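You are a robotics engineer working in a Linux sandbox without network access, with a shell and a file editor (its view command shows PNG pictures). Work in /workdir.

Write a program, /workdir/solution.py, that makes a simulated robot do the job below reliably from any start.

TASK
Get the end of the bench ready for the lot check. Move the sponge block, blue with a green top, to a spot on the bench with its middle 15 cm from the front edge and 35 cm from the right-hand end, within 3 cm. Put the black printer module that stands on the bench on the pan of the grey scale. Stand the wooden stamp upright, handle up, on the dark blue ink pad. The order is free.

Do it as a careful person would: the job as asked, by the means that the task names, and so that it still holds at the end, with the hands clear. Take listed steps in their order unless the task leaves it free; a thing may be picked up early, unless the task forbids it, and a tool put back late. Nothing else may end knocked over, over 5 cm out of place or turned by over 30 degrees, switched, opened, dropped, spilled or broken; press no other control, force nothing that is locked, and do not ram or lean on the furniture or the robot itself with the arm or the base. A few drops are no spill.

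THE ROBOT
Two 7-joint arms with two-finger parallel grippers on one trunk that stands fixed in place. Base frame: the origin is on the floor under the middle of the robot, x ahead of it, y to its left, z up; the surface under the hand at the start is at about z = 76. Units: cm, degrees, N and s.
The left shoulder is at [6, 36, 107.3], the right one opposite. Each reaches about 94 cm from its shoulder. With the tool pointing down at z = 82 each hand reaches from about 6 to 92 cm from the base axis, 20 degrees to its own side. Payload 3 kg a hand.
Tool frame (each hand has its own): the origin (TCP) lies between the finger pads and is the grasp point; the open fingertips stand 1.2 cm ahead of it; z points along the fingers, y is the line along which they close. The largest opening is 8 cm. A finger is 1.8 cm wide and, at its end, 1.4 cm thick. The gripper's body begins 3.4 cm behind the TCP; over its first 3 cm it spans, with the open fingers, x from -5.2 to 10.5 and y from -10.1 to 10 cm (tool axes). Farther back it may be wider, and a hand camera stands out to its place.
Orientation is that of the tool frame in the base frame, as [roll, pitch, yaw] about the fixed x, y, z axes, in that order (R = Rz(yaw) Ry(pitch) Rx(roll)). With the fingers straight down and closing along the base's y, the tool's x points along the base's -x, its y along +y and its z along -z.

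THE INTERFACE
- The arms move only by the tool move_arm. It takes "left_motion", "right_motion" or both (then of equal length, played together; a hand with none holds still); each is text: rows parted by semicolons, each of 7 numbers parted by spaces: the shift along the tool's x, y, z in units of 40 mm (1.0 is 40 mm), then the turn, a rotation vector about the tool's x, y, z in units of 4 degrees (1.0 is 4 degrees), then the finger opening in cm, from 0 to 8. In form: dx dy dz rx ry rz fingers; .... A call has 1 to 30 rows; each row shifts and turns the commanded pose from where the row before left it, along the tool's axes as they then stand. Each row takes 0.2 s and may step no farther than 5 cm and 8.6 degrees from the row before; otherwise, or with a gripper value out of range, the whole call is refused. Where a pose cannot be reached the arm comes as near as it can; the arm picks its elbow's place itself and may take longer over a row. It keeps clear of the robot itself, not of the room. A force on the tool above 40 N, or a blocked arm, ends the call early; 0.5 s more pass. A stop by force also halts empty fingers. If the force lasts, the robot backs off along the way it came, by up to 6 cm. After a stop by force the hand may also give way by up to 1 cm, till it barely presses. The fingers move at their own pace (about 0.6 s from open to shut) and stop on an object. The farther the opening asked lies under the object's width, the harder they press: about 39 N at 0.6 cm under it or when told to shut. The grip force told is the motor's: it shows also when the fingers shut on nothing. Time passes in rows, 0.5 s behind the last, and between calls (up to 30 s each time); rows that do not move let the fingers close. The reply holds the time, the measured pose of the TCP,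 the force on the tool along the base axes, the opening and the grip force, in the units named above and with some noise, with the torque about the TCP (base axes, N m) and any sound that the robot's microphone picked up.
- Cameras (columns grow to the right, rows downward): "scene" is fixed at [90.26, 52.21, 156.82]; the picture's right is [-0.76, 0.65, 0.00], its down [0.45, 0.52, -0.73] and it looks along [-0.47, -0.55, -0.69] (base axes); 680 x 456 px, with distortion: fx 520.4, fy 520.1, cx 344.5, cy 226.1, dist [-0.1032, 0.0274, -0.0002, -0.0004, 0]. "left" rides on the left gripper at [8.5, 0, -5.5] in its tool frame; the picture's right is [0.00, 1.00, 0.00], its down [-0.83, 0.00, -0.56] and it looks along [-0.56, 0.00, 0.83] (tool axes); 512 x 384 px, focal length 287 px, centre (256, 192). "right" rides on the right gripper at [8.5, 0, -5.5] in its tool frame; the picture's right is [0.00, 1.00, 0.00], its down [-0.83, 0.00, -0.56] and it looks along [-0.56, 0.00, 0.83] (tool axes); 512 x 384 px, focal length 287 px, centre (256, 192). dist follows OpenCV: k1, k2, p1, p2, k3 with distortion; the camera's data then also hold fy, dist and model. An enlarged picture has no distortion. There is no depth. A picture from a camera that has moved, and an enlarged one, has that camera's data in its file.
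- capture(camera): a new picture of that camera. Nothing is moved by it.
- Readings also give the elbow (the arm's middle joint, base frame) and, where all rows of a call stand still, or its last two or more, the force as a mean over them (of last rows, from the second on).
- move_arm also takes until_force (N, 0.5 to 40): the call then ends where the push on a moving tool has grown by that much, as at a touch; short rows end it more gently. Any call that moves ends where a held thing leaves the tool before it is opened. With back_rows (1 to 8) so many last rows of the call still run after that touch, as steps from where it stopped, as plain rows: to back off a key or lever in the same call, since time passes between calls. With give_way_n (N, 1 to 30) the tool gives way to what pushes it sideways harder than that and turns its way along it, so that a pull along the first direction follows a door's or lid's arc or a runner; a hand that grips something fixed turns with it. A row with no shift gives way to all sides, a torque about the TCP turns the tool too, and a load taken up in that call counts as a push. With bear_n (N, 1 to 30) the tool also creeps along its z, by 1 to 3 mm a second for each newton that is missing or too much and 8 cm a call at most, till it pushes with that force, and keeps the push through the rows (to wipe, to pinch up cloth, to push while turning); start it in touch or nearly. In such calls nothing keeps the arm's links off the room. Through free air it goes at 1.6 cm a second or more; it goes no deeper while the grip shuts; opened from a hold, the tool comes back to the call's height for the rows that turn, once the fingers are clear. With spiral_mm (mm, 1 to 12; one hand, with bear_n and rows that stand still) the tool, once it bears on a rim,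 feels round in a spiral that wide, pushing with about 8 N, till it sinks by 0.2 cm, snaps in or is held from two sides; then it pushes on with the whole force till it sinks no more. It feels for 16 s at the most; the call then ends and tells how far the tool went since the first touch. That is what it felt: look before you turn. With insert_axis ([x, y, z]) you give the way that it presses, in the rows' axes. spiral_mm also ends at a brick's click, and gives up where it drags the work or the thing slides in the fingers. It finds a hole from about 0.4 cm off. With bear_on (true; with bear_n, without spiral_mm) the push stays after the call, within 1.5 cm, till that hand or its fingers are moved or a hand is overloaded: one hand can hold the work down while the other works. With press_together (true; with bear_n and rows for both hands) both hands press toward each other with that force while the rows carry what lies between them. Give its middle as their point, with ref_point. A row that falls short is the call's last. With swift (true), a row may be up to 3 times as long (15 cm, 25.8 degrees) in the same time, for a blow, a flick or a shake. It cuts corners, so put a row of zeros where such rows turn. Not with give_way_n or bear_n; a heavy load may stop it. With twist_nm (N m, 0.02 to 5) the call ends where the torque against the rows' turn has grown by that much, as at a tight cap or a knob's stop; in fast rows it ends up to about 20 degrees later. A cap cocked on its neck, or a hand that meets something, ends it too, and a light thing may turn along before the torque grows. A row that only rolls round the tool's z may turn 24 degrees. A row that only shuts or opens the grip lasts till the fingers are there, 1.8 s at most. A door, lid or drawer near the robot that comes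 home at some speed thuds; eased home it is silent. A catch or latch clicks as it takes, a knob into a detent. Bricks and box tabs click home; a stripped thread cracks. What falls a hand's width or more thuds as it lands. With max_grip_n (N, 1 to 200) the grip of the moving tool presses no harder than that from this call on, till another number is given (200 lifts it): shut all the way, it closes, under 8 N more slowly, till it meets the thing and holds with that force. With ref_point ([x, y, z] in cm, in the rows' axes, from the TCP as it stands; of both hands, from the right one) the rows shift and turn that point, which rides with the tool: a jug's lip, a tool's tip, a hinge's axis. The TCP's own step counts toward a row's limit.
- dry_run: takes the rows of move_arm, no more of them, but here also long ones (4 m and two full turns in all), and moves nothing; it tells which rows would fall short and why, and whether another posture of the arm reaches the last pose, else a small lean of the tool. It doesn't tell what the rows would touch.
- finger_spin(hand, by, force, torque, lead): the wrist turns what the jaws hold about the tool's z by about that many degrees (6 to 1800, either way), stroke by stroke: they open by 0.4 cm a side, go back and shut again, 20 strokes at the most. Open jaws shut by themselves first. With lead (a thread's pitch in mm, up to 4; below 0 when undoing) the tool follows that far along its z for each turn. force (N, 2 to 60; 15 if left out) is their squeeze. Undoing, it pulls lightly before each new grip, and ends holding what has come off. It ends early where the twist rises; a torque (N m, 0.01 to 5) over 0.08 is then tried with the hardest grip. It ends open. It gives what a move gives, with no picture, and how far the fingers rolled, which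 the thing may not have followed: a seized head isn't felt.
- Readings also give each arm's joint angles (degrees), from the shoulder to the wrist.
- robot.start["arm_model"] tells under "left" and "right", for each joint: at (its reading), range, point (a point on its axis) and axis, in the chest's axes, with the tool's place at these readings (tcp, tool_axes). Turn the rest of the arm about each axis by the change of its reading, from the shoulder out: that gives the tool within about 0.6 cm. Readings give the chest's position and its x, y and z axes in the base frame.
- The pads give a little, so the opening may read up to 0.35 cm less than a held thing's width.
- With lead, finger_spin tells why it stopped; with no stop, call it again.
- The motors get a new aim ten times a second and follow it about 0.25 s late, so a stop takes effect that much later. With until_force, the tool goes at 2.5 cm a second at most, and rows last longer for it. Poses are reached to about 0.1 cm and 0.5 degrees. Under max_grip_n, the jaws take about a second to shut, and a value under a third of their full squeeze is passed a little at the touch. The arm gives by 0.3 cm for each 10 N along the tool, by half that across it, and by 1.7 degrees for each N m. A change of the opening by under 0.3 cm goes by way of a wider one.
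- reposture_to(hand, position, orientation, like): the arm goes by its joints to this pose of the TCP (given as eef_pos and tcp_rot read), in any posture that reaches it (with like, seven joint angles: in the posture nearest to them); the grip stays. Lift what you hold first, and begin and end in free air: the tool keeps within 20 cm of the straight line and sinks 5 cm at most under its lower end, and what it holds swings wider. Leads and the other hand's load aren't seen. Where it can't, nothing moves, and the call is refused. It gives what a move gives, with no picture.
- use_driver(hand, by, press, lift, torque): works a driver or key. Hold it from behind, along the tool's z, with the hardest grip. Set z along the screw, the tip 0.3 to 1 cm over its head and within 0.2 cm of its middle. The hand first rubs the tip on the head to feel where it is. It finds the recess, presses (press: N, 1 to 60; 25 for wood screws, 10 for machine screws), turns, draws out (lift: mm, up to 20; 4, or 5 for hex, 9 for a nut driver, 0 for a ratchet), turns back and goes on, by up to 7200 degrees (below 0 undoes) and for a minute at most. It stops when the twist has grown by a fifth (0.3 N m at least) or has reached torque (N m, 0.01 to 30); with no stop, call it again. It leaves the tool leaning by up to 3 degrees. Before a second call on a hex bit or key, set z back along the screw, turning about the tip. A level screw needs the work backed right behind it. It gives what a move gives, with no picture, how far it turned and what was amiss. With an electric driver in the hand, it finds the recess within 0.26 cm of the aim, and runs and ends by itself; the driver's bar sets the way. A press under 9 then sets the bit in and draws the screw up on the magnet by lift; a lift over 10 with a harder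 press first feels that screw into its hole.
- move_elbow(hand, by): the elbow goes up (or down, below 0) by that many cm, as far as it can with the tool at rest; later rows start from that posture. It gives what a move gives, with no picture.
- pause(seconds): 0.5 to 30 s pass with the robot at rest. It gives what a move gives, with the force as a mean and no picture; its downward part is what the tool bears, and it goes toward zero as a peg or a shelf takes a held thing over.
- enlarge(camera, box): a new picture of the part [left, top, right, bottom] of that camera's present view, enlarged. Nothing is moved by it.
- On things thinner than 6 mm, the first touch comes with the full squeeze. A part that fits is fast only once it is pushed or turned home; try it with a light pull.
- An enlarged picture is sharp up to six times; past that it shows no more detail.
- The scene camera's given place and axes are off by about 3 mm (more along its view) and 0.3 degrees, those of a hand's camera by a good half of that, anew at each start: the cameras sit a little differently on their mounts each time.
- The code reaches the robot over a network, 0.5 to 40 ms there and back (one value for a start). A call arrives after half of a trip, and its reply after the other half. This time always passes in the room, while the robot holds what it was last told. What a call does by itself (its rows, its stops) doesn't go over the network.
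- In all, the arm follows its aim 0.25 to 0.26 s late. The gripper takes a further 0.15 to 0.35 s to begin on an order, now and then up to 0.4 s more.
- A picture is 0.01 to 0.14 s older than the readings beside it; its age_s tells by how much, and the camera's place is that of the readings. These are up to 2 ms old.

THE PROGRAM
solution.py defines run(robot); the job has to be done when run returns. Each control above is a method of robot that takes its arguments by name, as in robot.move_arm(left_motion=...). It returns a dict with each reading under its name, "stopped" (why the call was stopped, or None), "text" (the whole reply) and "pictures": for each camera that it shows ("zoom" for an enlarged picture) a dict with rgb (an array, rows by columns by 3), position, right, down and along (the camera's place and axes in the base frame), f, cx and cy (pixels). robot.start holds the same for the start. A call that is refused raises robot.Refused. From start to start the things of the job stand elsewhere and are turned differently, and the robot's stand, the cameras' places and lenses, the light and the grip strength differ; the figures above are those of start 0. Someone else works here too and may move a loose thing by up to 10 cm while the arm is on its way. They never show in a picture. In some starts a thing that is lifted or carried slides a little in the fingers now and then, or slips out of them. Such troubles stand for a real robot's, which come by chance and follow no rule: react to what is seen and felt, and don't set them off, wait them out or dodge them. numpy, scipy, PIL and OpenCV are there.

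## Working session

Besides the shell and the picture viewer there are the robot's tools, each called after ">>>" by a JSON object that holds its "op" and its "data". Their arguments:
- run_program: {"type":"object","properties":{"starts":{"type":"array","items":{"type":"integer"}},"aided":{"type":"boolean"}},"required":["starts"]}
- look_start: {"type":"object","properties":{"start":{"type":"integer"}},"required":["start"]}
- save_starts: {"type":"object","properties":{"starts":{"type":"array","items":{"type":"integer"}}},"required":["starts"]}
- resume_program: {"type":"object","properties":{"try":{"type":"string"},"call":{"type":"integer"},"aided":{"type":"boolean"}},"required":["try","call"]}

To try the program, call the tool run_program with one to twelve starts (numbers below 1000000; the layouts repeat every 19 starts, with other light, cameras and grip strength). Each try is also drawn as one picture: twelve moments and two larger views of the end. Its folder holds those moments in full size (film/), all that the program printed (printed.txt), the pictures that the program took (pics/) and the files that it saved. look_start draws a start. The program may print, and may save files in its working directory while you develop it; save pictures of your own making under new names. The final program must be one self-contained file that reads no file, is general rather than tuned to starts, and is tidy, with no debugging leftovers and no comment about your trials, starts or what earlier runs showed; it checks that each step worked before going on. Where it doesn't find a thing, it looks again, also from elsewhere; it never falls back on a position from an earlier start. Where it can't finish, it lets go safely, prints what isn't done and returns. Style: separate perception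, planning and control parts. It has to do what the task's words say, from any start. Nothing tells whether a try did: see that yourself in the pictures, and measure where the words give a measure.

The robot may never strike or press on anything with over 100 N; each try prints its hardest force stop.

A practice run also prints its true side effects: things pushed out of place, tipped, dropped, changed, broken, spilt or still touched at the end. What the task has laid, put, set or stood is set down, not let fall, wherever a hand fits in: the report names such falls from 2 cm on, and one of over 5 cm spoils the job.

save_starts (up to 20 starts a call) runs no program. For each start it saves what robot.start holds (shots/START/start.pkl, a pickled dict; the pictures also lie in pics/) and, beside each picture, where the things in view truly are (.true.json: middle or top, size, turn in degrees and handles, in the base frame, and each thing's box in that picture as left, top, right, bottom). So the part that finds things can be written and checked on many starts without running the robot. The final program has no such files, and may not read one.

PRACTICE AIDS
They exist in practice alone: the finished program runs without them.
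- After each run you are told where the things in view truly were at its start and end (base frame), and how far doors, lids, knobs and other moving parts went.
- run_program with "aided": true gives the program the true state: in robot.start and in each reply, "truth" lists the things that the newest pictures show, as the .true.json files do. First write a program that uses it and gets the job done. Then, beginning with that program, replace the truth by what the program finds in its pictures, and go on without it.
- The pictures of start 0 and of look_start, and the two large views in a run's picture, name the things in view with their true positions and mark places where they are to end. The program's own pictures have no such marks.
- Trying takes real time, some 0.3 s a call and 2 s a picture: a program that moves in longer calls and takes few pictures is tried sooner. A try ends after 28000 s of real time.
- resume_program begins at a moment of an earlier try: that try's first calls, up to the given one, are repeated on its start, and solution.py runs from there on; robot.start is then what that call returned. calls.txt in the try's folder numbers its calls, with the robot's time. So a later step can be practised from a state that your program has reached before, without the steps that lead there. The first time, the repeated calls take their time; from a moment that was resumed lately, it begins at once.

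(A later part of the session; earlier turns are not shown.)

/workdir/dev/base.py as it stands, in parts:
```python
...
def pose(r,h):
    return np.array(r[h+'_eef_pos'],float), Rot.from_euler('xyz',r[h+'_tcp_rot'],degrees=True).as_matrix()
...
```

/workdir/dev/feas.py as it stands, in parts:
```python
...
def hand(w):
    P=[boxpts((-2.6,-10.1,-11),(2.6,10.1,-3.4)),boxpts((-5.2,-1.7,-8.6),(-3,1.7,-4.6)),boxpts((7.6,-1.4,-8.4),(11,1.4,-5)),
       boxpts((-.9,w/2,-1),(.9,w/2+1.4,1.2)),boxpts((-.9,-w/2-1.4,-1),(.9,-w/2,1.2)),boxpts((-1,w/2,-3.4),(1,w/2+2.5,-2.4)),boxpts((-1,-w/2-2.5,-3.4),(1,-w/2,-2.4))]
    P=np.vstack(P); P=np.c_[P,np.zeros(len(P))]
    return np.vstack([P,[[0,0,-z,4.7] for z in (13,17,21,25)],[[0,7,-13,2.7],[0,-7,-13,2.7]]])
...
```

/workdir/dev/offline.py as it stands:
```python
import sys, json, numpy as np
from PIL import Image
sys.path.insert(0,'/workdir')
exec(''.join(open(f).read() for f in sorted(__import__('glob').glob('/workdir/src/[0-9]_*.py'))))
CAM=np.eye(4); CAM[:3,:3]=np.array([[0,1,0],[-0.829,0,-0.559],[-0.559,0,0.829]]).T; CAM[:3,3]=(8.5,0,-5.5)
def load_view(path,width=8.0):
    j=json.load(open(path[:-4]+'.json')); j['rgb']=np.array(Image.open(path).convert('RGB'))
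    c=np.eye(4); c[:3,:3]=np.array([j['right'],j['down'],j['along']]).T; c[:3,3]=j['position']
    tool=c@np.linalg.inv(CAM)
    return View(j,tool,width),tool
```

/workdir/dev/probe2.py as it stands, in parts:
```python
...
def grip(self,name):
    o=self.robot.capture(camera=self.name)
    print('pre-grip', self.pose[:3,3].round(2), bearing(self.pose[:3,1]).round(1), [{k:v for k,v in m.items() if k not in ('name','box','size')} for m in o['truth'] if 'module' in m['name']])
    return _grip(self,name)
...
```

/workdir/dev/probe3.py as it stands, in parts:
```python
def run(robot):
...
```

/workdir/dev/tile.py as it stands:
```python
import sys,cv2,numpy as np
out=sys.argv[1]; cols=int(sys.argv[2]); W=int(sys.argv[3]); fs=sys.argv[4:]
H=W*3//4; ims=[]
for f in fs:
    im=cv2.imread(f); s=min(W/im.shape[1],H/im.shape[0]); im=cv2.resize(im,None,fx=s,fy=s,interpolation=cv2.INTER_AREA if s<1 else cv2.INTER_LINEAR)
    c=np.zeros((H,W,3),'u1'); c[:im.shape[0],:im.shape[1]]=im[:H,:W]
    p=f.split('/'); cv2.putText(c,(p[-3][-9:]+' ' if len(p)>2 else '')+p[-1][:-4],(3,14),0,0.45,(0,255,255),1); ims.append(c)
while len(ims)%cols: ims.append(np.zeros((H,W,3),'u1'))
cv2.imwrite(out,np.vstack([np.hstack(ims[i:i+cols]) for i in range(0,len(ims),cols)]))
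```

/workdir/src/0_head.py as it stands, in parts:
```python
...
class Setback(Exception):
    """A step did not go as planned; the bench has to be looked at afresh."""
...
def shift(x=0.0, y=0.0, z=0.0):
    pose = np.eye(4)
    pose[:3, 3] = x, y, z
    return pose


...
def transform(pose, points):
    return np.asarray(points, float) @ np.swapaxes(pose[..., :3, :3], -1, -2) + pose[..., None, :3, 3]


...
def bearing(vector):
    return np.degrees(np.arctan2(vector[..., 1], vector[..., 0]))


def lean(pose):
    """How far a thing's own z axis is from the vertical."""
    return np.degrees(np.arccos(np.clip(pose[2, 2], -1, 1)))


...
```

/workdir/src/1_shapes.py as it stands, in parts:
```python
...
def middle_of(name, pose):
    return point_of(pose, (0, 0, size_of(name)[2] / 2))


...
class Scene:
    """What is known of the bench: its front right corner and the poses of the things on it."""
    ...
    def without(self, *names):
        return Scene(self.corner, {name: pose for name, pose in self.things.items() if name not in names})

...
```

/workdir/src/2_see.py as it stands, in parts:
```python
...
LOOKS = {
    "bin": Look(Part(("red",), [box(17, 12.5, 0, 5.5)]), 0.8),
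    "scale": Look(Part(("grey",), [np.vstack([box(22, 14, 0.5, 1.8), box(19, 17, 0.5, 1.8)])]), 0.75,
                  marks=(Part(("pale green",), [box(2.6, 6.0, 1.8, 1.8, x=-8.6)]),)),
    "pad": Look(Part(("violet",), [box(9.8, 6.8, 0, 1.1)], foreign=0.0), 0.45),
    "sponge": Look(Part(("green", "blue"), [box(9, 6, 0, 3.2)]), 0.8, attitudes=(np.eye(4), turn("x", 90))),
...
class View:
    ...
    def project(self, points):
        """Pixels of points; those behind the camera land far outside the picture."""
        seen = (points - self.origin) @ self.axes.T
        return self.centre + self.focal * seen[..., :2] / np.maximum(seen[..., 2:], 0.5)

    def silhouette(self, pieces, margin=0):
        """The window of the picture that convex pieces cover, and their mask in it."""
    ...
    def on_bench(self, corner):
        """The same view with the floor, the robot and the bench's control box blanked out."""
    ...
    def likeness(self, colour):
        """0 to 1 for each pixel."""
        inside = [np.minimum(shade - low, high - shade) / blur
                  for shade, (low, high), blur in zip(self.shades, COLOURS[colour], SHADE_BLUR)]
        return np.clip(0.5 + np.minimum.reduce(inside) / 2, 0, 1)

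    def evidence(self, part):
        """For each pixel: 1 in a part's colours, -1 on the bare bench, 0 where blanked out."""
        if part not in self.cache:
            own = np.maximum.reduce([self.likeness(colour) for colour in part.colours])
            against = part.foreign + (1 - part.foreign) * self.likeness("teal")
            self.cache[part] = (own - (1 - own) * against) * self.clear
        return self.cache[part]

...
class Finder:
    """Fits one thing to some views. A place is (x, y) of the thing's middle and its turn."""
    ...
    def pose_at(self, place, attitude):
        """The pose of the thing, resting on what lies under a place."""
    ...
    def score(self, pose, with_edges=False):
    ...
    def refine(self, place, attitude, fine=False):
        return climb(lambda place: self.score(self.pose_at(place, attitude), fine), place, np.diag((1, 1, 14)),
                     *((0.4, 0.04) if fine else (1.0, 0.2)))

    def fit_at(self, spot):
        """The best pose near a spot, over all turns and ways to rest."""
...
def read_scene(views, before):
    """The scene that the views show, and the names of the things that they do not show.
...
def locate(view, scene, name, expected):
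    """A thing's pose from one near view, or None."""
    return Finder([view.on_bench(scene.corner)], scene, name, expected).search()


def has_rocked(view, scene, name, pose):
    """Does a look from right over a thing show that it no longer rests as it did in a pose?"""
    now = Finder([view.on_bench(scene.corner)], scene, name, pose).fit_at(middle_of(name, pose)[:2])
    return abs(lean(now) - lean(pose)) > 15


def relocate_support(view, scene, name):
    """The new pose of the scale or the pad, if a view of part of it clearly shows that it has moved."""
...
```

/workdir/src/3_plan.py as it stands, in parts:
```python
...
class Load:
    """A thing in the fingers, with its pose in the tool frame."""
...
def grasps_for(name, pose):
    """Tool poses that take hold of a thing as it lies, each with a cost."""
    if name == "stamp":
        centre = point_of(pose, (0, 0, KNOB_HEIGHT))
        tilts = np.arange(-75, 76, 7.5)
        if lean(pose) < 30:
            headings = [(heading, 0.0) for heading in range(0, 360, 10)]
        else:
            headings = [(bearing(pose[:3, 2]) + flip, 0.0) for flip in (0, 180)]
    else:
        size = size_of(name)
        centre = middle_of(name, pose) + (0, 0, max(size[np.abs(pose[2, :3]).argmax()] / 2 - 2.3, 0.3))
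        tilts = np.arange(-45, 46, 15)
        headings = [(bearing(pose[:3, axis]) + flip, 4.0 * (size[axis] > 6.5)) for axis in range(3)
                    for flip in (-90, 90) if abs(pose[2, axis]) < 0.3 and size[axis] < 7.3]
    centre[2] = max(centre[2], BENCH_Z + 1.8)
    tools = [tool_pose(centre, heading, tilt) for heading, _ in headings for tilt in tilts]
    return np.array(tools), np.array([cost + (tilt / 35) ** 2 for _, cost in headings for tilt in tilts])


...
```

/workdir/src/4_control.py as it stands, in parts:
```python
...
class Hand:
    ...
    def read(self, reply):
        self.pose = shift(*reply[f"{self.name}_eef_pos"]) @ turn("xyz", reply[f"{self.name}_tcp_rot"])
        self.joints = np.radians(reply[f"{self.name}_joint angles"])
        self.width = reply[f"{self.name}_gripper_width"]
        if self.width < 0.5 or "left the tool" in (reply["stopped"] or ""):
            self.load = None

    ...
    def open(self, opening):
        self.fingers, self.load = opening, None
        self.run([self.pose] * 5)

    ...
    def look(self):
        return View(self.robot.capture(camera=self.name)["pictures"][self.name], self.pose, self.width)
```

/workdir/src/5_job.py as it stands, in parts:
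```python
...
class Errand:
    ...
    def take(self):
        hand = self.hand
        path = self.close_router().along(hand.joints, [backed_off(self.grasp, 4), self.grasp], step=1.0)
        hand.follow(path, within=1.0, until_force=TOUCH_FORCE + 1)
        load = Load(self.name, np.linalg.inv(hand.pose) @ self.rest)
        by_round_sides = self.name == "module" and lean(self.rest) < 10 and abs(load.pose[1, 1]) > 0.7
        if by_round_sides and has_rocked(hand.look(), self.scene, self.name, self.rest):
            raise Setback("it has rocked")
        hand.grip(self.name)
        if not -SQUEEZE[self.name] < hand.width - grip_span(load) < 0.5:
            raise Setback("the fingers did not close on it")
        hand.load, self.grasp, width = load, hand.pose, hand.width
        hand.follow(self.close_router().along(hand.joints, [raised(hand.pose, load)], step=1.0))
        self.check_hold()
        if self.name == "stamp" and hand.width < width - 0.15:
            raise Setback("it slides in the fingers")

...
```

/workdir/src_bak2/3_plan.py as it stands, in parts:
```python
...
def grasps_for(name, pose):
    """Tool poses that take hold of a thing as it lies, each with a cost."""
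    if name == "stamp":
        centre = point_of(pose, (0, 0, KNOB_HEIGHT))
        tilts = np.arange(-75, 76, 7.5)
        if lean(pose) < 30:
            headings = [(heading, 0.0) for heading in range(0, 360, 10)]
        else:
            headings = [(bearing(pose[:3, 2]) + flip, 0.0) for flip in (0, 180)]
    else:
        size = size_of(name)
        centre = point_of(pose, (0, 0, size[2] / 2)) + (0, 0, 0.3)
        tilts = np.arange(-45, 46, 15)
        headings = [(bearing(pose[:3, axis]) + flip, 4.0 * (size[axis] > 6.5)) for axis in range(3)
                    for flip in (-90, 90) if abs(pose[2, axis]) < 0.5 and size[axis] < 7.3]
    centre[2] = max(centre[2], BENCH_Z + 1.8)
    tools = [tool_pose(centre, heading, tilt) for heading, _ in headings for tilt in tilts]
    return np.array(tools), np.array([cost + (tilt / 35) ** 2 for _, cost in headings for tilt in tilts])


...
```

View /tmp/a.png

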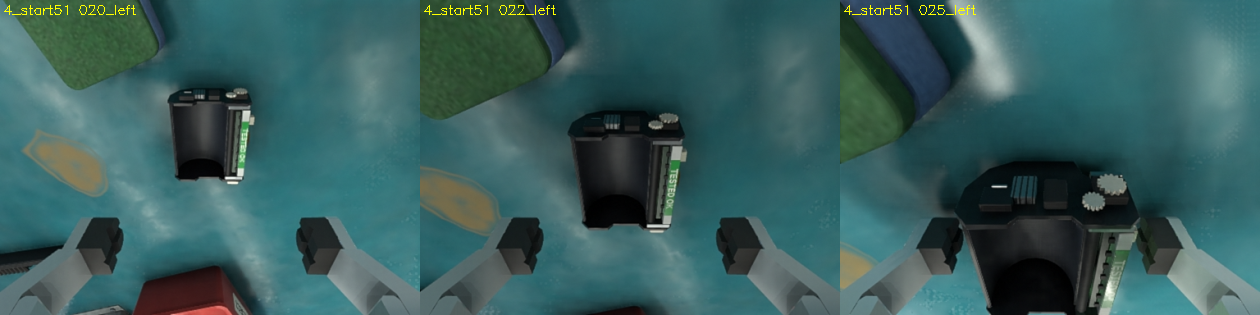

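```bash
cd /workdir; cat > dev/ed.py <<'E'
def sub(f,a,b):
    f='/workdir/src/'+f; s=open(f).read(); assert s.count(a)==1,(f,a,s.count(a)); open(f,'w').write(s.replace(a,b))
E
python - <<'E'
import sys; sys.path.insert(0,'dev')
from ed import sub
sub('2_see.py','''def has_rocked(view, scene, name, pose):
    """Does a look from right over a thing show that it no longer rests as it did in a pose?"""
    now = Finder([view.on_bench(scene.corner)], scene, name, pose).fit_at(middle_of(name, pose)[:2])
    return abs(lean(now) - lean(pose)) > 15


''','')
sub('3_plan.py','abs(pose[2, axis]) < 0.3 and','abs(pose[2, axis]) < 0.5 and')
sub('5_job.py','''        load = Load(self.name, np.linalg.inv(hand.pose) @ self.rest)
        by_round_sides = self.name == "module" and lean(self.rest) < 10 and abs(load.pose[1, 1]) > 0.7
        if by_round_sides and has_rocked(hand.look(), self.scene, self.name, self.rest):
            raise Setback("it has rocked")
        hand.grip(self.name)
''','''        hand.grip(self.name)
        load = Load(self.name, np.linalg.inv(hand.pose) @ self.rest)
''')
E
cat dev/t7.py; cat dev/lib.py | head -40; OMP_NUM_THREADS=1 python dev/tmc.py - 60 151
```

```text
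import sys; sys.path.insert(0,'dev')
from lib import *
from multiprocessing import Pool
np.set_printoptions(suppress=True,linewidth=200,precision=2)
N=sys.argv[1]
def one(d):
    R=[]; sc=Scene()
    for v in load_run(d):
        v['truth']=v['truth'] or []; truth_into(sc,v['truth']); T=truth_of([v]).get(N)
        if not T or v['width']<5.9 or not 3<np.linalg.norm(v['tool'][:3,3]-T['centre'])<15: continue
        sc.things['bin']=sc.corner@shift(35.5,101)@turn('z',90)
        f=Finder([mk(v).on_bench(sc.corner)],sc,N); p=f.search()
        R.append((d[-11:],v['n'],T['tilt'],-1 if p is None else lean(p),-1 if p is None else f.quality(p),9 if p is None else np.linalg.norm((middle_of(N,p)-T['centre'])[:2])))
    return R
if __name__=='__main__':
    R=sum(Pool(2).map(one,sys.argv[2:]),[])
    for r in R:
        if abs(r[2]-r[3])>8 or r[4]<.85 or r[5]>.55: print(*r)
    a=np.array([r[4:] for r in R]); print(len(R),np.percentile(a,[0,10,50,90,100],axis=0).T)
import pickle, json, glob, sys, time, numpy as np
src=''.join(open(f).read() for f in sorted(glob.glob('/workdir/src/[0-9]_*.py')))
exec(compile(src,'solution','exec'),globals())
NAMES={'sponge':'sponge','tested printer module':'module','rubber stamp':'stamp','ink pad':'pad','kitchen scale':'scale','spray bottle':'bottle','anti-static brush':'brush'}
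exec(open('/workdir/dev/truthscene.py').read())
def load_start(s):
    st=pickle.load(open(f'/workdir/shots/{s}/start.pkl','rb')); sc=Scene()
    for cam in ['scene','left','right']: truth_into(sc,json.load(open(f'/workdir/shots/{s}/pics/000_{cam}.true.json'))['things'])
    if 'bottle' not in sc.things: sc.things['bottle']=sc.corner@shift(64,62)@turn('z',-110)@shift(.35)
    return st,sc
from data import *
exec(open('/workdir/dev/show.py').read())
3 60 rocked module [35.0, 39.0] ['stop module'] 0.9
18 151 rocked module [33.0, 40.0] ['stop module'] 1.0
2 cases
```

```bash
cd /workdir; sed -i "s/T\['tilt'\]/T.get('tilt') or 0/" dev/t7.py; D=$(dirname $(ls runs/*/views.pkl)); OMP_NUM_THREADS=1 python dev/t7.py module $D 2>&1 | tail -20; OMP_NUM_THREADS=1 python dev/t7.py sponge $D 2>&1 | tail -8
```

```text
    for v in load_run(d):
             ~~~~~~~~^^^
  File "/workdir/dev/data.py", line 5, in load_run
    assert len(fs)==len(vs),(d,len(fs),len(vs))
           ^^^^^^^^^^^^^^^^
AssertionError: ('runs/008_start0', 1, 0)
"""

The above exception was the direct cause of the following exception:

Traceback (most recent call last):
  File "/workdir/dev/t7.py", line 16, in <module>
    R=sum(Pool(2).map(one,sys.argv[2:]),[])
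          ~~~~~~~~~~~^^^^^^^^^^^^^^^^^^
AssertionError: ('runs/008_start0', 1, 0)
    R=sum(Pool(2).map(one,sys.argv[2:]),[])
          ~~~~~~~~~~~^^^^^^^^^^^^^^^^^^
    return self._map_async(func, iterable, mapstar, chunksize).get()
           ~~~~~~~~~~~~~~~~~~~~~~~~~~~~~~~~~~~~~~~~~~~~~~~~~~~~~~~^^
    raise self._value
AssertionError: ('runs/008_start0', 1, 0)
```

```bash
cd /workdir; sed -i "s/    for v in load_run(d):/    try: vs=load_run(d)\n    except AssertionError: return []\n    for v in vs:/" dev/t7.py; D=$(dirname $(ls runs/*/views.pkl)); OMP_NUM_THREADS=1 python dev/t7.py module $D 2>&1 | tail -20; OMP_NUM_THREADS=1 python dev/t7.py sponge $D 2>&1 | tail -8
```

```text
006_start13 15 0 0.0 2.1129212 0.6519202405202632
006_start13 28 0 0.0 2.475654 0.6041522986797292
007_start26 51 25 0.0 1.8722627 0.5315072906367276
/011_start0 26 25 24.99999999999999 2.3275084 0.5700877125495655
011_start23 27 25 0.0 2.0738394 0.15811388300841764
/011_start3 26 25 0.0 2.7793276 0.26925824035672574
/011_start3 38 25 0.0 2.0960987 0.20615528128088575
/011_start3 59 25 0.0 2.053018 0.1802775637731981
/011_start3 71 25 0.0 1.6494638 0.3905124837953287
/011_start3 83 25 0.0 1.7317607 0.1802775637731981
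013_start16 51 0 -1 -1 9
113 [[-1.    1.73  2.07  2.63  2.92]
 [ 0.    0.05  0.16  0.37  9.  ]]
006_start13 17 0 -1 -1 9
/006_start3 17 0 -1 -1 9
007_start27 18 0 -1 -1 9
007_start33 18 0 -1 -1 9
62 [[-1.    1.14  1.16  1.17  1.17]
 [ 0.05  0.11  0.29  0.47  9.  ]]
```

```bash
cd /workdir; cat src/[0-9]_*.py > solution.py; python -c "import solution"
```

```text
(no output)
```

>>> {"op": "run_program", "data": {"starts": [106,107,108,109,110,111,112,113,114,115,116,117]}}

```text
start 106: the program ran to its end; ended at 204 s after 85 calls; force stops 0; side effects: none; picture: runs/025_start106/film.png
truly, at the start (base frame, cm): sponge middle [50.5, 38.8, 77.6]; packing end top [55.0, 20.0, 76.0], turned -90.0 degrees; tested printer module middle [48.9, 15.8, 77.6], turned -72.0 degrees; kitchen scale pan top [58.8, -25.0, 77.8], turned -90.0 degrees; rubber stamp middle [77.3, -9.3, 79.9], turned -175.0 degrees; ink pad middle [47.7, -3.1, 76.6], turned 73.0 degrees; anti-static brush middle [67.9, 42.3, 77.0], turned -10.0 degrees; spray bottle middle [82.0, 22.0, 89.5], turned -110.0 degrees; kitchen scale middle [57.0, -25.0, 76.9], turned -90.0 degrees; lot card middle [63.0, 8.0, 76.0], turned -86.0 degrees; kitchen scale tare button middle [48.4, -30.5, 77.9], slid to -0.0 (shut 0.0, open 0.2); reject bin middle [53.5, 61.0, 78.7], turned -90.0 degrees; emergency stop button middle [73.5, 62.0, 83.8], slid to 0.0 (shut 0.0, open 0.7)
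truly, at the end (base frame, cm): sponge middle [32.4, -5.6, 77.6]; packing end top [55.0, 20.0, 76.0], turned -90.0 degrees; tested printer module middle [58.6, -25.2, 79.4], turned -120.0 degrees; kitchen scale pan top [58.8, -25.0, 77.8], turned -90.0 degrees; rubber stamp middle [47.4, -3.3, 81.1], turned -107.0 degrees; ink pad middle [47.7, -3.1, 76.6], turned 73.0 degrees; reject bin middle [53.5, 61.0, 78.7], turned -90.0 degrees
truly, parts that move: kitchen scale tare button slides from 0 (shut) to 2 (open) mm: -0 at the start, -0 to -0 on the way, -0 at the end; emergency stop button slides from 0 (shut) to 7 (open) mm: 0 at the start, 0 to 0 on the way, 0 at the end; spray bottle trigger turns from 0 (shut) to 20 (open) degrees: -0 at the start, -0 to -0 on the way, -0 at the end
The bench is ready for the lot check.

start 107: the program ran to its end; ended at 208 s after 87 calls; force stops 0; side effects: none; picture: runs/025_start107/film.png
truly, at the start (base frame, cm): sponge middle [58.4, 33.8, 77.6]; packing end top [65.0, 20.0, 76.0], turned -90.0 degrees; tested printer module middle [47.8, 22.1, 77.6], turned 49.0 degrees; kitchen scale pan top [68.8, -25.0, 77.8], turned -90.0 degrees; rubber stamp middle [91.1, 9.5, 79.9], turned -169.0 degrees; ink pad middle [59.8, -1.5, 76.6], turned 95.0 degrees; kitchen scale middle [67.0, -25.0, 76.9], turned -90.0 degrees; kitchen scale tare button middle [58.4, -30.5, 77.9], slid to -0.0 (shut 0.0, open 0.2); anti-static brush middle [77.9, 42.3, 77.0], turned -10.0 degrees; reject bin middle [63.5, 61.0, 78.7], turned -90.0 degrees; emergency stop button middle [83.5, 62.0, 83.8], slid to 0.0 (shut 0.0, open 0.7); lot card middle [73.0, 8.0, 76.0], turned -86.0 degrees; spray bottle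 middle [92.0, 22.0, 89.5], turned -110.0 degrees
truly, at the end (base frame, cm): sponge middle [43.4, -5.7, 77.6]; packing end top [65.0, 20.0, 76.0], turned -90.0 degrees; tested printer module middle [69.0, -25.4, 79.4], turned 0.0 degrees; kitchen scale pan top [68.8, -25.0, 77.8], turned -90.0 degrees; rubber stamp middle [59.9, -1.7, 81.1], turned -100.0 degrees; ink pad middle [59.8, -1.5, 76.6], turned 95.0 degrees
truly, parts that move: kitchen scale tare button slides from 0 (shut) to 2 (open) mm: -0 at the start, -0 to -0 on the way, -0 at the end; emergency stop button slides from 0 (shut) to 7 (open) mm: 0 at the start, 0 to 0 on the way, 0 at the end; spray bottle trigger turns from 0 (shut) to 20 (open) degrees: -0 at the start, -0 to -0 on the way, -0 at the end; lamp switch turns from -11 (shut) to 11 (open) degrees: 11 at the start, 11 to 11 on the way, 11 at the end
The bench is ready for the lot check.

start 108: the program ran to its end; ended at 211 s after 86 calls; force stops 0; side effects: none; picture: runs/025_start108/film.png
truly, at the start (base frame, cm): sponge middle [49.6, 22.5, 77.6]; packing end top [60.0, 20.0, 76.0], turned -90.0 degrees; tested printer module middle [46.1, 34.2, 77.6], turned 67.0 degrees; kitchen scale pan top [63.8, -25.0, 77.8], turned -90.0 degrees; rubber stamp middle [83.0, -9.8, 79.9], turned 71.0 degrees; ink pad middle [61.8, -3.9, 76.6], turned 136.0 degrees; kitchen scale middle [62.0, -25.0, 76.9], turned -90.0 degrees; kitchen scale tare button middle [53.4, -30.5, 77.9], slid to -0.0 (shut 0.0, open 0.2); spray bottle trigger middle [88.3, 25.4, 98.5], turned to -0.0 degrees (shut 0.0, open 20.0); spray bottle middle [87.0, 22.0, 89.5], turned -110.0 degrees; lot card middle [68.0, 8.0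, 76.0], turned -86.0 degrees; anti-static brush middle [72.9, 42.3, 77.0], turned -10.0 degrees
truly, at the end (base frame, cm): sponge middle [38.2, -5.2, 77.6]; packing end top [60.0, 20.0, 76.0], turned -90.0 degrees; tested printer module middle [63.7, -25.1, 79.4], turned 75.0 degrees; kitchen scale pan top [63.8, -25.0, 77.8], turned -90.0 degrees; rubber stamp middle [61.7, -4.2, 81.1], turned 142.0 degrees; ink pad middle [61.8, -3.9, 76.6], turned 136.0 degrees
truly, parts that move: kitchen scale tare button slides from 0 (shut) to 2 (open) mm: -0 at the start, -0 to -0 on the way, -0 at the end; spray bottle trigger turns from 0 (shut) to 20 (open) degrees: -0 at the start, -0 to -0 on the way, -0 at the end; emergency stop button slides from 0 (shut) to 7 (open) mm: 0 at the start, 0 to 0 on the way, 0 at the end; lamp switch turns from -11 (shut) to 11 (open) degrees: 11 at the start, 11 to 11 on the way, 11 at the end; top tool cabinet drawer slides from 0 (shut) to 313 (open) mm: 0 at the start, 0 to 0 on the way, 0 at the end; belt speed dial turns from -70 (shut) to 70 (open) degrees: 0 at the start, 0 to 0 on the way, 0 at the end
The bench is ready for the lot check.

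start 109: the program ran to its end; ended at 211 s after 85 calls; force stops 0; side effects: none; picture: runs/025_start109/film.png
truly, at the start (base frame, cm): sponge middle [67.0, 24.2, 77.6]; packing end top [65.0, 20.0, 76.0], turned -90.0 degrees; tested printer module middle [54.6, 23.6, 77.6], turned 103.0 degrees; kitchen scale pan top [68.8, -25.0, 77.8], turned -90.0 degrees; rubber stamp middle [85.2, 1.3, 79.9], turned -159.0 degrees; ink pad middle [58.4, -8.5, 76.6], turned 51.0 degrees; kitchen scale tare button middle [58.4, -30.5, 77.9], slid to -0.0 (shut 0.0, open 0.2); kitchen scale middle [67.0, -25.0, 76.9], turned -90.0 degrees; spray bottle trigger middle [93.3, 25.4, 98.5], turned to -0.0 degrees (shut 0.0, open 20.0); anti-static brush middle [77.9, 42.3, 77.0], turned -10.0 degrees; lot card middle [73.0, 8.0, 76.0], turned -86.0 degrees; spray bottle middle [92.0, 22.0, 89.5], turned -110.0 degrees; reject bin middle [63.5, 61.0, 78.7], turned -90.0 degrees
truly, at the end (base frame, cm): sponge middle [43.0, -5.5, 77.6]; packing end top [65.0, 20.0, 76.0], turned -90.0 degrees; tested printer module middle [68.9, -25.1, 79.4], turned 61.0 degrees; kitchen scale pan top [68.8, -25.0, 77.8], turned -90.0 degrees; rubber stamp middle [58.2, -8.7, 81.1], turned -123.0 degrees; ink pad middle [58.4, -8.5, 76.6], turned 51.0 degrees
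truly, parts that move: kitchen scale tare button slides from 0 (shut) to 2 (open) mm: -0 at the start, -0 to -0 on the way, -0 at the end; spray bottle trigger turns from 0 (shut) to 20 (open) degrees: -0 at the start, -0 to -0 on the way, -0 at the end; emergency stop button slides from 0 (shut) to 7 (open) mm: 0 at the start, 0 to 0 on the way, 0 at the end
The bench is ready for the lot check.

start 110: the program ran to its end; ended at 209 s after 85 calls; force stops 0; side effects: none; picture: runs/025_start110/film.png
truly, at the start (base frame, cm): sponge middle [73.7, 28.2, 77.6]; packing end top [65.0, 25.0, 76.0], turned -90.0 degrees; tested printer module middle [37.6, 15.7, 77.6], turned -168.0 degrees; kitchen scale pan top [68.8, -20.0, 77.8], turned -90.0 degrees; rubber stamp middle [73.0, -5.4, 79.9], turned 34.0 degrees; ink pad middle [58.1, 2.8, 76.6], turned 29.0 degrees; kitchen scale middle [67.0, -20.0, 76.9], turned -90.0 degrees; kitchen scale tare button middle [58.4, -25.5, 77.9], slid to -0.0 (shut 0.0, open 0.2); lot card middle [73.0, 13.0, 76.0], turned -86.0 degrees; spray bottle trigger middle [93.3, 30.4, 98.5], turned to -0.0 degrees (shut 0.0, open 20.0); spray bottle middle [92.0, 27.0, 89.5], turned -110.0 degrees; anti-static brush middle [77.9, 47.3, 77.0], turned -10.0 degrees
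truly, at the end (base frame, cm): sponge middle [43.3, -0.1, 77.6]; packing end top [65.0, 25.0, 76.0], turned -90.0 degrees; tested printer module middle [68.8, -19.8, 79.4], turned 135.0 degrees; kitchen scale pan top [68.8, -20.0, 77.8], turned -90.0 degrees; rubber stamp middle [57.9, 2.6, 81.1], turned 28.0 degrees; ink pad middle [58.1, 2.8, 76.6], turned 29.0 degrees
truly, parts that move: kitchen scale tare button slides from 0 (shut) to 2 (open) mm: -0 at the start, -0 to -0 on the way, -0 at the end; spray bottle trigger turns from 0 (shut) to 20 (open) degrees: -0 at the start, -0 to -0 on the way, -0 at the end; emergency stop button slides from 0 (shut) to 7 (open) mm: 0 at the start, 0 to 0 on the way, 0 at the end
The bench is ready for the lot check.

start 111: the program ran to its end; ended at 246 s after 105 calls; force stops 0; side effects: none; picture: runs/025_start111/film.png
truly, at the start (base frame, cm): sponge middle [63.7, 24.4, 77.6]; packing end top [55.0, 20.0, 76.0], turned -90.0 degrees; tested printer module middle [45.1, -5.8, 77.6], turned -173.0 degrees; kitchen scale pan top [58.8, -25.0, 77.8], turned -90.0 degrees; rubber stamp middle [82.1, 11.5, 79.9], turned -12.0 degrees; ink pad middle [60.3, -8.9, 76.6], turned -95.0 degrees; spray bottle trigger middle [83.3, 25.4, 98.5], turned to -0.0 degrees (shut 0.0, open 20.0); kitchen scale middle [57.0, -25.0, 76.9], turned -90.0 degrees; kitchen scale tare button middle [48.4, -30.5, 77.9], slid to -0.0 (shut 0.0, open 0.2); spray bottle middle [82.0, 22.0, 89.5], turned -110.0 degrees; lot card middle [63.0, 8.0, 76.0], turned -86.0 degrees; anti-static brush middle [67.9, 42.3, 77.0], turned -10.0 degrees; reject bin middle [53.5, 61.0, 78.7], turned -90.0 degrees
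truly, at the end (base frame, cm): sponge middle [33.0, -5.2, 77.6]; packing end top [55.0, 20.0, 76.0], turned -90.0 degrees; tested printer module middle [58.5, -25.5, 79.4], turned 164.0 degrees; kitchen scale pan top [58.8, -25.0, 77.8], turned -90.0 degrees; reject bin middle [53.5, 61.0, 78.7], turned -90.0 degrees
truly, parts that move: spray bottle trigger turns from 0 (shut) to 20 (open) degrees: -0 at the start, -0 to -0 on the way, -0 at the end; kitchen scale tare button slides from 0 (shut) to 2 (open) mm: -0 at the start, -0 to -0 on the way, -0 at the end; emergency stop button slides from 0 (shut) to 7 (open) mm: 0 at the start, 0 to 0 on the way, 0 at the end; lamp switch turns from -11 (shut) to 11 (open) degrees: 11 at the start, 11 to 11 on the way, 11 at the end
The module needs another look: stopped in row 10 (right hand): the held thing left the tool; the commanded pose is now the measured one
The bench is ready for the lot check.

start 112: the program ran to its end; ended at 413 s after 164 calls; force stops 0; side effects: none; picture: runs/025_start112/film.png
truly, at the start (base frame, cm): sponge middle [50.1, 32.3, 77.6]; packing end top [65.0, 20.0, 76.0], turned -90.0 degrees; tested printer module middle [39.2, 14.3, 77.6], turned 42.0 degrees; kitchen scale pan top [68.8, -25.0, 77.8], turned -90.0 degrees; rubber stamp middle [60.6, -8.4, 79.9], turned 7.0 degrees; ink pad middle [57.3, 1.8, 76.6], turned -88.0 degrees; kitchen scale middle [67.0, -25.0, 76.9], turned -90.0 degrees; kitchen scale tare button middle [58.4, -30.5, 77.9], slid to -0.0 (shut 0.0, open 0.2); anti-static brush middle [77.8, 42.3, 77.0], turned -10.0 degrees; reject bin middle [63.5, 61.0, 78.7], turned -90.0 degrees; lot card middle [73.0, 8.0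, 76.0], turned -86.0 degrees; spray bottle middle [92.0, 22.0, 89.5], turned -110.0 degrees
truly, at the end (base frame, cm): sponge middle [43.0, -5.3, 77.6]; packing end top [65.0, 20.0, 76.0], turned -90.0 degrees; tested printer module middle [68.9, -25.2, 79.4], turned -15.0 degrees; kitchen scale pan top [68.8, -25.0, 77.8], turned -90.0 degrees; rubber stamp middle [57.3, 1.8, 81.1], turned 94.0 degrees; ink pad middle [57.3, 1.8, 76.6], turned -88.0 degrees
truly, parts that move: kitchen scale tare button slides from 0 (shut) to 2 (open) mm: -0 at the start, -0 to -0 on the way, -0 at the end; spray bottle trigger turns from 0 (shut) to 20 (open) degrees: -0 at the start, -0 to -0 on the way, -0 at the end; emergency stop button slides from 0 (shut) to 7 (open) mm: 0 at the start, 0 to 0 on the way, 0 at the end
The module needs another look: it does not lie as it was seen
The module needs another look: it does not lie as it was seen
The module needs another look: it does not lie as it was seen
The module needs another look: it does not lie as it was seen
The module needs another look: it does not lie as it was seen
The module needs another look: it does not lie as it was seen
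The bench is ready for the lot check.

start 113: the program ran to its end; ended at 208 s after 84 calls; force stops 0; side effects: none; picture: runs/025_start113/film.png
truly, at the start (base frame, cm): sponge middle [64.4, 33.9, 77.6]; packing end top [65.0, 25.0, 76.0], turned -90.0 degrees; tested printer module middle [59.2, 12.2, 77.6], turned 24.0 degrees; kitchen scale pan top [68.8, -20.0, 77.8], turned -90.0 degrees; rubber stamp middle [86.2, 0.2, 79.9], turned 28.0 degrees; ink pad middle [69.5, -2.3, 76.6], turned 140.0 degrees; kitchen scale tare button middle [58.4, -25.5, 77.9], slid to -0.0 (shut 0.0, open 0.2); kitchen scale middle [67.0, -20.0, 76.9], turned -90.0 degrees; reject bin middle [63.5, 66.0, 78.7], turned -90.0 degrees; passed bin middle [63.5, 86.0, 78.7], turned -90.0 degrees; tester switch middle [63.5, 102.3, 80.4], turned to -11.0 degrees (shut -11.0, open 11.0); test button middle [63.5, 106.0, 80.2], slid to -0.0 (shut 0.0, open 0.3); belt speed dial middle [83.3, 74.8, 82.9], turned to 0.0 degrees (shut -70.0, open 70.0); board belt switch middle [83.3, 78.9, 82.4], turned to -11.0 degrees (shut -11.0, open 11.0); lamp switch middle [83.3, 71.2, 82.4], turned to 11.0 degrees (shut -11.0, open 11.0); work belt switch middle [83.3, 82.0, 82.4], turned to -11.0 degrees (shut -11.0, open 11.0)
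truly, at the end (base frame, cm): sponge middle [43.1, -0.2, 77.6]; packing end top [65.0, 25.0, 76.0], turned -90.0 degrees; tested printer module middle [68.8, -20.0, 79.4], turned 0.0 degrees; kitchen scale pan top [68.8, -20.0, 77.8], turned -90.0 degrees; rubber stamp middle [69.4, -2.0, 81.1], turned -28.0 degrees; ink pad middle [69.5, -2.3, 76.6], turned 140.0 degrees
truly, parts that move: kitchen scale tare button slides from 0 (shut) to 2 (open) mm: -0 at the start, -0 to -0 on the way, -0 at the end; tester switch turns from -11 (shut) to 11 (open) degrees: -11 at the start, -11 to -11 on the way, -11 at the end; test button slides from 0 (shut) to 3 (open) mm: -0 at the start, -0 to -0 on the way, -0 at the end; belt speed dial turns from -70 (shut) to 70 (open) degrees: 0 at the start, 0 to 0 on the way, 0 at the end; board belt switch turns from -11 (shut) to 11 (open) degrees: -11 at the start, -11 to -11 on the way, -11 at the end; lamp switch turns from -11 (shut) to 11 (open) degrees: 11 at the start, 11 to 11 on the way, 11 at the end; work belt switch turns from -11 (shut) to 11 (open) degrees: -11 at the start, -11 to -11 on the way, -11 at the end; spray bottle trigger turns from 0 (shut) to 20 (open) degrees: -0 at the start, -0 to -0 on the way, -0 at the end
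The bench is ready for the lot check.

start 114: the program ran to its end; ended at 205 s after 85 calls; force stops 0; side effects: none; picture: runs/025_start114/film.png
truly, at the start (base frame, cm): sponge middle [45.2, 27.2, 77.6]; packing end top [55.0, 10.0, 76.0], turned -90.0 degrees; tested printer module middle [34.4, 6.0, 77.6], turned -152.0 degrees; kitchen scale pan top [58.8, -35.0, 77.8], turned -90.0 degrees; rubber stamp middle [75.4, -18.1, 79.9], turned -121.0 degrees; ink pad middle [81.9, -9.1, 76.6], turned 175.0 degrees; kitchen scale tare button middle [48.4, -40.5, 77.9], slid to -0.0 (shut 0.0, open 0.2); kitchen scale middle [57.0, -35.0, 76.9], turned -90.0 degrees; spray bottle trigger middle [83.3, 15.4, 98.5], turned to -0.0 degrees (shut 0.0, open 20.0); lot card middle [63.0, -2.0, 76.0], turned -86.0 degrees; anti-static brush middle [67.8, 32.3, 77.0], turned -10.0 degrees; spray bottle middle [82.0, 12.0, 89.5], turned -110.0 degrees; reject bin middle [53.5, 51.0, 78.7], turned -90.0 degrees; emergency stop button middle [73.5, 52.0, 83.8], slid to 0.0 (shut 0.0, open 0.7)
truly, at the end (base frame, cm): sponge middle [32.4, -15.6, 77.6]; packing end top [55.0, 10.0, 76.0], turned -90.0 degrees; tested printer module middle [58.6, -35.5, 79.4], turned 150.0 degrees; kitchen scale pan top [58.8, -35.0, 77.8], turned -90.0 degrees; rubber stamp middle [81.7, -9.3, 81.1], turned -171.0 degrees; ink pad middle [81.9, -9.1, 76.6], turned 175.0 degrees; kitchen scale tare button middle [48.4, -40.5, 77.9], slid to -0.0 (shut 0.0, open 0.2); reject bin middle [53.5, 51.0, 78.7], turned -90.0 degrees
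truly, parts that move: kitchen scale tare button slides from 0 (shut) to 2 (open) mm: -0 at the start, -0 to -0 on the way, -0 at the end; spray bottle trigger turns from 0 (shut) to 20 (open) degrees: -0 at the start, -0 to -0 on the way, -0 at the end; emergency stop button slides from 0 (shut) to 7 (open) mm: 0 at the start, 0 to 0 on the way, 0 at the end; lamp switch turns from -11 (shut) to 11 (open) degrees: 11 at the start, 11 to 11 on the way, 11 at the end; belt speed dial turns from -70 (shut) to 70 (open) degrees: 0 at the start, 0 to 0 on the way, 0 at the end
The bench is ready for the lot check.

start 115: the program ran to its end; ended at 204 s after 85 calls; force stops 0; side effects: none; picture: runs/025_start115/film.png
truly, at the start (base frame, cm): sponge middle [78.1, 29.0, 77.6]; packing end top [65.0, 15.0, 76.0], turned -90.0 degrees; tested printer module middle [44.1, 3.3, 77.6], turned -39.0 degrees; kitchen scale pan top [68.8, -30.0, 77.8], turned -90.0 degrees; rubber stamp middle [85.3, -13.1, 79.9], turned -58.0 degrees; ink pad middle [63.5, -10.2, 76.6], turned 152.0 degrees; kitchen scale tare button middle [58.4, -35.5, 77.9], slid to -0.0 (shut 0.0, open 0.2); kitchen scale middle [67.0, -30.0, 76.9], turned -90.0 degrees; spray bottle trigger middle [93.3, 20.4, 98.5], turned to -0.0 degrees (shut 0.0, open 20.0); anti-static brush middle [77.9, 37.3, 77.0], turned -10.0 degrees; lot card middle [73.0, 3.0, 76.0], turned -86.0 degrees; spray bottle middle [92.0, 17.0, 89.5], turned -110.0 degrees; reject bin middle [63.5, 56.0, 78.7], turned -90.0 degrees
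truly, at the end (base frame, cm): sponge middle [43.2, -9.9, 77.6]; packing end top [65.0, 15.0, 76.0], turned -90.0 degrees; tested printer module middle [69.0, -30.0, 79.4], turned -90.0 degrees; kitchen scale pan top [68.8, -30.0, 77.8], turned -90.0 degrees; rubber stamp middle [63.7, -10.4, 81.1], turned -31.0 degrees; ink pad middle [63.5, -10.2, 76.6], turned 152.0 degrees
truly, parts that move: kitchen scale tare button slides from 0 (shut) to 2 (open) mm: -0 at the start, -0 to -0 on the way, -0 at the end; spray bottle trigger turns from 0 (shut) to 20 (open) degrees: -0 at the start, -0 to -0 on the way, -0 at the end
The bench is ready for the lot check.

start 116: the program ran to its end; ended at 213 s after 86 calls; force stops 0; side effects: none; picture: runs/025_start116/film.png
truly, at the start (base frame, cm): sponge middle [55.0, 19.0, 77.6]; packing end top [65.0, 20.0, 76.0], turned -90.0 degrees; tested printer module middle [42.2, 27.0, 77.6], turned -6.0 degrees; kitchen scale pan top [68.8, -25.0, 77.8], turned -90.0 degrees; rubber stamp middle [84.0, 1.1, 79.9], turned 110.0 degrees; ink pad middle [54.9, -3.1, 76.6], turned -88.0 degrees; kitchen scale middle [67.0, -25.0, 76.9], turned -90.0 degrees; kitchen scale tare button middle [58.4, -30.5, 77.9], slid to -0.0 (shut 0.0, open 0.2); lot card middle [73.0, 8.0, 76.0], turned -86.0 degrees; spray bottle trigger middle [93.3, 25.4, 98.5], turned to -0.0 degrees (shut 0.0, open 20.0); anti-static brush middle [77.9, 42.3, 77.0], turned -10.0 degrees; spray bottle middle [92.0, 22.0, 89.5], turned -110.0 degrees
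truly, at the end (base frame, cm): sponge middle [43.1, -4.9, 77.6]; packing end top [65.0, 20.0, 76.0], turned -90.0 degrees; tested printer module middle [69.0, -24.7, 79.4], turned -60.0 degrees; kitchen scale pan top [68.8, -25.0, 77.8], turned -90.0 degrees; rubber stamp middle [54.9, -2.6, 81.1], turned 83.0 degrees; ink pad middle [54.9, -3.1, 76.6], turned -88.0 degrees
truly, parts that move: kitchen scale tare button slides from 0 (shut) to 2 (open) mm: -0 at the start, -0 to -0 on the way, -0 at the end; spray bottle trigger turns from 0 (shut) to 20 (open) degrees: -0 at the start, -0 to -0 on the way, -0 at the end
The bench is ready for the lot check.

start 117: the program ran to its end; ended at 208 s after 86 calls; force stops 0; side effects: none; picture: runs/025_start117/film.png
truly, at the start (base frame, cm): sponge middle [60.1, 22.3, 77.6]; packing end top [65.0, 20.0, 76.0], turned -90.0 degrees; tested printer module middle [60.1, 8.8, 77.6], turned -110.0 degrees; kitchen scale pan top [68.8, -25.0, 77.8], turned -90.0 degrees; rubber stamp middle [90.8, 4.0, 79.9], turned 22.0 degrees; ink pad middle [73.5, -3.3, 76.6], turned -169.0 degrees; kitchen scale tare button middle [58.4, -30.5, 77.9], slid to -0.0 (shut 0.0, open 0.2); kitchen scale middle [67.0, -25.0, 76.9], turned -90.0 degrees; lot card middle [73.0, 8.0, 76.0], turned -86.0 degrees; anti-static brush middle [77.9, 42.3, 77.0], turned -10.0 degrees; spray bottle trigger middle [93.3, 25.4, 98.5], turned to -0.0 degrees (shut 0.0, open 20.0)
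truly, at the end (base frame, cm): sponge middle [43.2, -5.3, 77.6]; packing end top [65.0, 20.0, 76.0], turned -90.0 degrees; tested printer module middle [68.8, -25.2, 79.4], turned -150.0 degrees; kitchen scale pan top [68.8, -25.0, 77.8], turned -90.0 degrees; rubber stamp middle [73.4, -4.2, 81.1], turned -4.0 degrees; ink pad middle [73.5, -3.3, 76.6], turned -169.0 degrees
truly, parts that move: kitchen scale tare button slides from 0 (shut) to 2 (open) mm: -0 at the start, -0 to -0 on the way, -0 at the end; spray bottle trigger turns from 0 (shut) to 20 (open) degrees: -0 at the start, -0 to -0 on the way, -0 at the end
The bench is ready for the lot check.
```

```bash
cd /workdir; OMP_NUM_THREADS=1 python - <<'E'
exec(open('/workdir/dev/offline.py').read())
import glob
d='runs/025_start112/pics/'
fs=[f for f in sorted(glob.glob(d+'*_left.png')+glob.glob(d+'*_right.png')) if '000' not in f]
sc=Scene(); buf=[]; near=[]
for f in fs[:36]:
    v,tool=load_view(f)
    if tool[2,3]>110:
        buf.append(v)
        if len(buf)==4:
            s2,_=read_scene(buf,Scene()); sc=s2; p=sc.things.get('module'); buf=[]
            print('survey',middle_of('module',p).round(1),bearing(p[:3,0]).round(),p[2,:3].round(1))
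    else:
        p=locate(v,sc.without('module'),'module',sc.things['module']); near.append(f)
        print('  near',f[-13:],tool[:3,3].round(),None if p is None else (middle_of('module',p).round(1),bearing(p[:3,0]).round(),p[2,:3].round(1)))
import subprocess
last=sorted(glob.glob('runs/025_start111/pics/*_right.png'))[-2]
subprocess.run(['python','dev/tile.py','/tmp/a.png','3','512',*near[:2],last])
E
```

```text
survey [39.1 14.1 77.6] 42.0 [0. 0. 1.]
  near 020_right.png [39. 14. 88.] (array([39.1, 14. , 77.6]), np.float64(42.0), array([0., 0., 1.]))
  near 022_right.png [39. 14. 83.] (array([39.7, 14.2, 77.8]), np.float64(43.0), array([ 0. , -0.4,  0.9]))
survey [39.  14.1 77.6] 43.0 [0. 0. 1.]
  near 038_right.png [38. 16. 88.] (array([39.3, 14.3, 77.6]), np.float64(42.0), array([0., 0., 1.]))
survey [39.1 14.1 77.6] 42.0 [0. 0. 1.]
  near 054_right.png [40. 14. 88.] (array([39.2, 14.1, 77.6]), np.float64(42.0), array([0., 0., 1.]))
  near 056_right.png [39. 14. 83.] (array([39.8, 14.2, 77.8]), np.float64(43.0), array([ 0. , -0.4,  0.9]))
survey [39.  14.  77.6] 42.0 [0. 0. 1.]
  near 072_right.png [38. 16. 88.] (array([39.2, 14.1, 77.6]), np.float64(42.0), array([0., 0., 1.]))
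survey [39.1 14.1 77.6] 42.0 [0. 0. 1.]
  near /087_left.png [50. 32. 88.] (array([77.9, 42.2, 79. ]), np.float64(-9.0), array([0., 1., 0.]))
  near /089_left.png [50. 32. 83.] None
  near /100_left.png [43. -5. 88.] None
survey [39.1 14.  77.6] 42.0 [0. 0. 1.]
  near /115_left.png [61. -8. 92.] (array([ 70.8, -27.5,  79.4]), np.float64(134.0), array([0., 0., 1.]))
  near /117_left.png [61. -9. 87.] (array([ 64.3, -21. ,  80.4]), np.float64(-85.0), array([ 0., -1.,  0.]))
  near /123_left.png [57.  2. 86.] None
```

View /tmp/a.png

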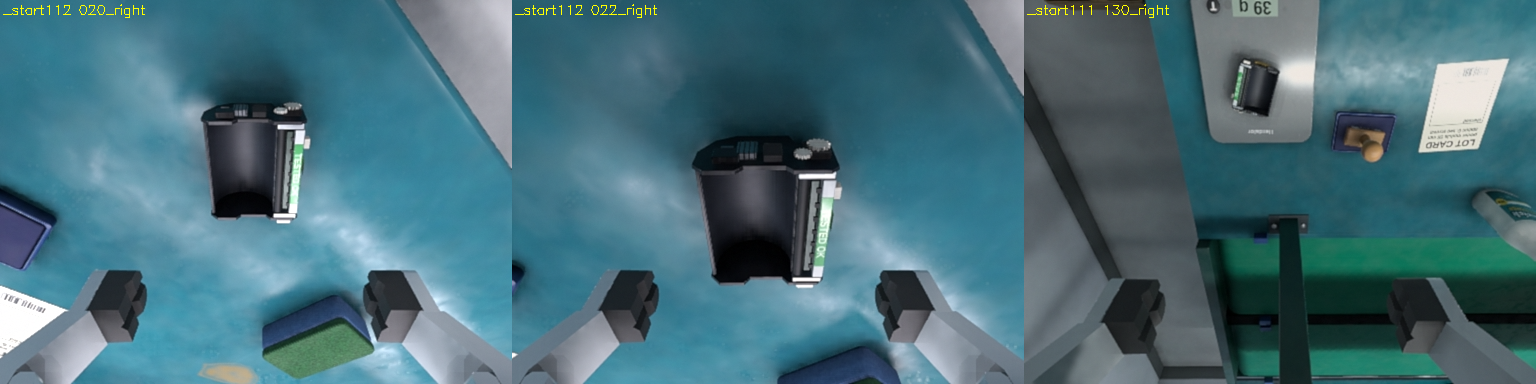

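```bash
cd /workdir; cat > dev/evid.py <<'E'
exec(open('/workdir/dev/offline.py').read())
def panel(f,corner,poses,name='module',zoom=1.6):
    v,tool=load_view(f); sc=Scene(corner); F=Finder([v.on_bench(corner)],sc,name); v=F.views[0]
    im=np.array(Image.open(f).convert('RGB')); ev=v.evidence(F.look.body)
    e=np.dstack([np.clip(-ev,0,1),np.clip(ev,0,1),v.likeness('bright green')]); e=(e*255).astype('u1').copy()
    for p,c in zip(poses,[(255,255,0),(255,0,255)]):
        for I in (im,e):
            cv2.polylines(I,[cv2.convexHull(v.project(transform(p,F.look.body.pieces[0])).astype(np.int32))],True,c,1)
            cv2.polylines(I,[cv2.convexHull(v.project(transform(p,F.look.marks[0].pieces[0])).astype(np.int32))],True,c,1)
        parts=[]
        for part in (F.look.body,*F.look.marks):
            w,m=v.silhouette([transform(p,q) for q in part.pieces]); parts.append(part.weight*(v.evidence(part)[w]*m).sum())
        print(f[-28:],round(lean(p)),np.round(parts),round(F.score(p,True)-sum(parts)))
    c=v.project(middle_of(name,poses[0])[None])[0]; M=np.float32([[zoom,0,190-zoom*c[0]],[0,zoom,190-zoom*c[1]]])
    return np.hstack([cv2.warpAffine(I,M,(380,380)) for I in (im,e)])
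E
OMP_NUM_THREADS=1 python - <<'E'
exec(open('/workdir/dev/evid.py').read())
corner=shift(28,-40,76); out=[]
for f in ('runs/025_start112/pics/022_right.png','runs/025_start112/pics/020_right.png'):
    v,_=load_view(f); F=Finder([v.on_bench(corner)],Scene(corner),'module')
    ps=[F.pose_at(F.refine(np.array([39.3,14.2,42.]),a,True)[1],a) for a in LOOKS['module'].attitudes[:2]]
    out.append(panel(f,corner,ps))
Image.fromarray(np.hstack(out)).save('/tmp/a.png')
E
```

```text
_start112/pics/022_right.png 0 [7580. 1890.] 14834
_start112/pics/022_right.png 25 [6783. 1308.] 8854
_start112/pics/020_right.png 0 [4867. 1362.] 8445
_start112/pics/020_right.png 25 [4449.  837.] 5922
```

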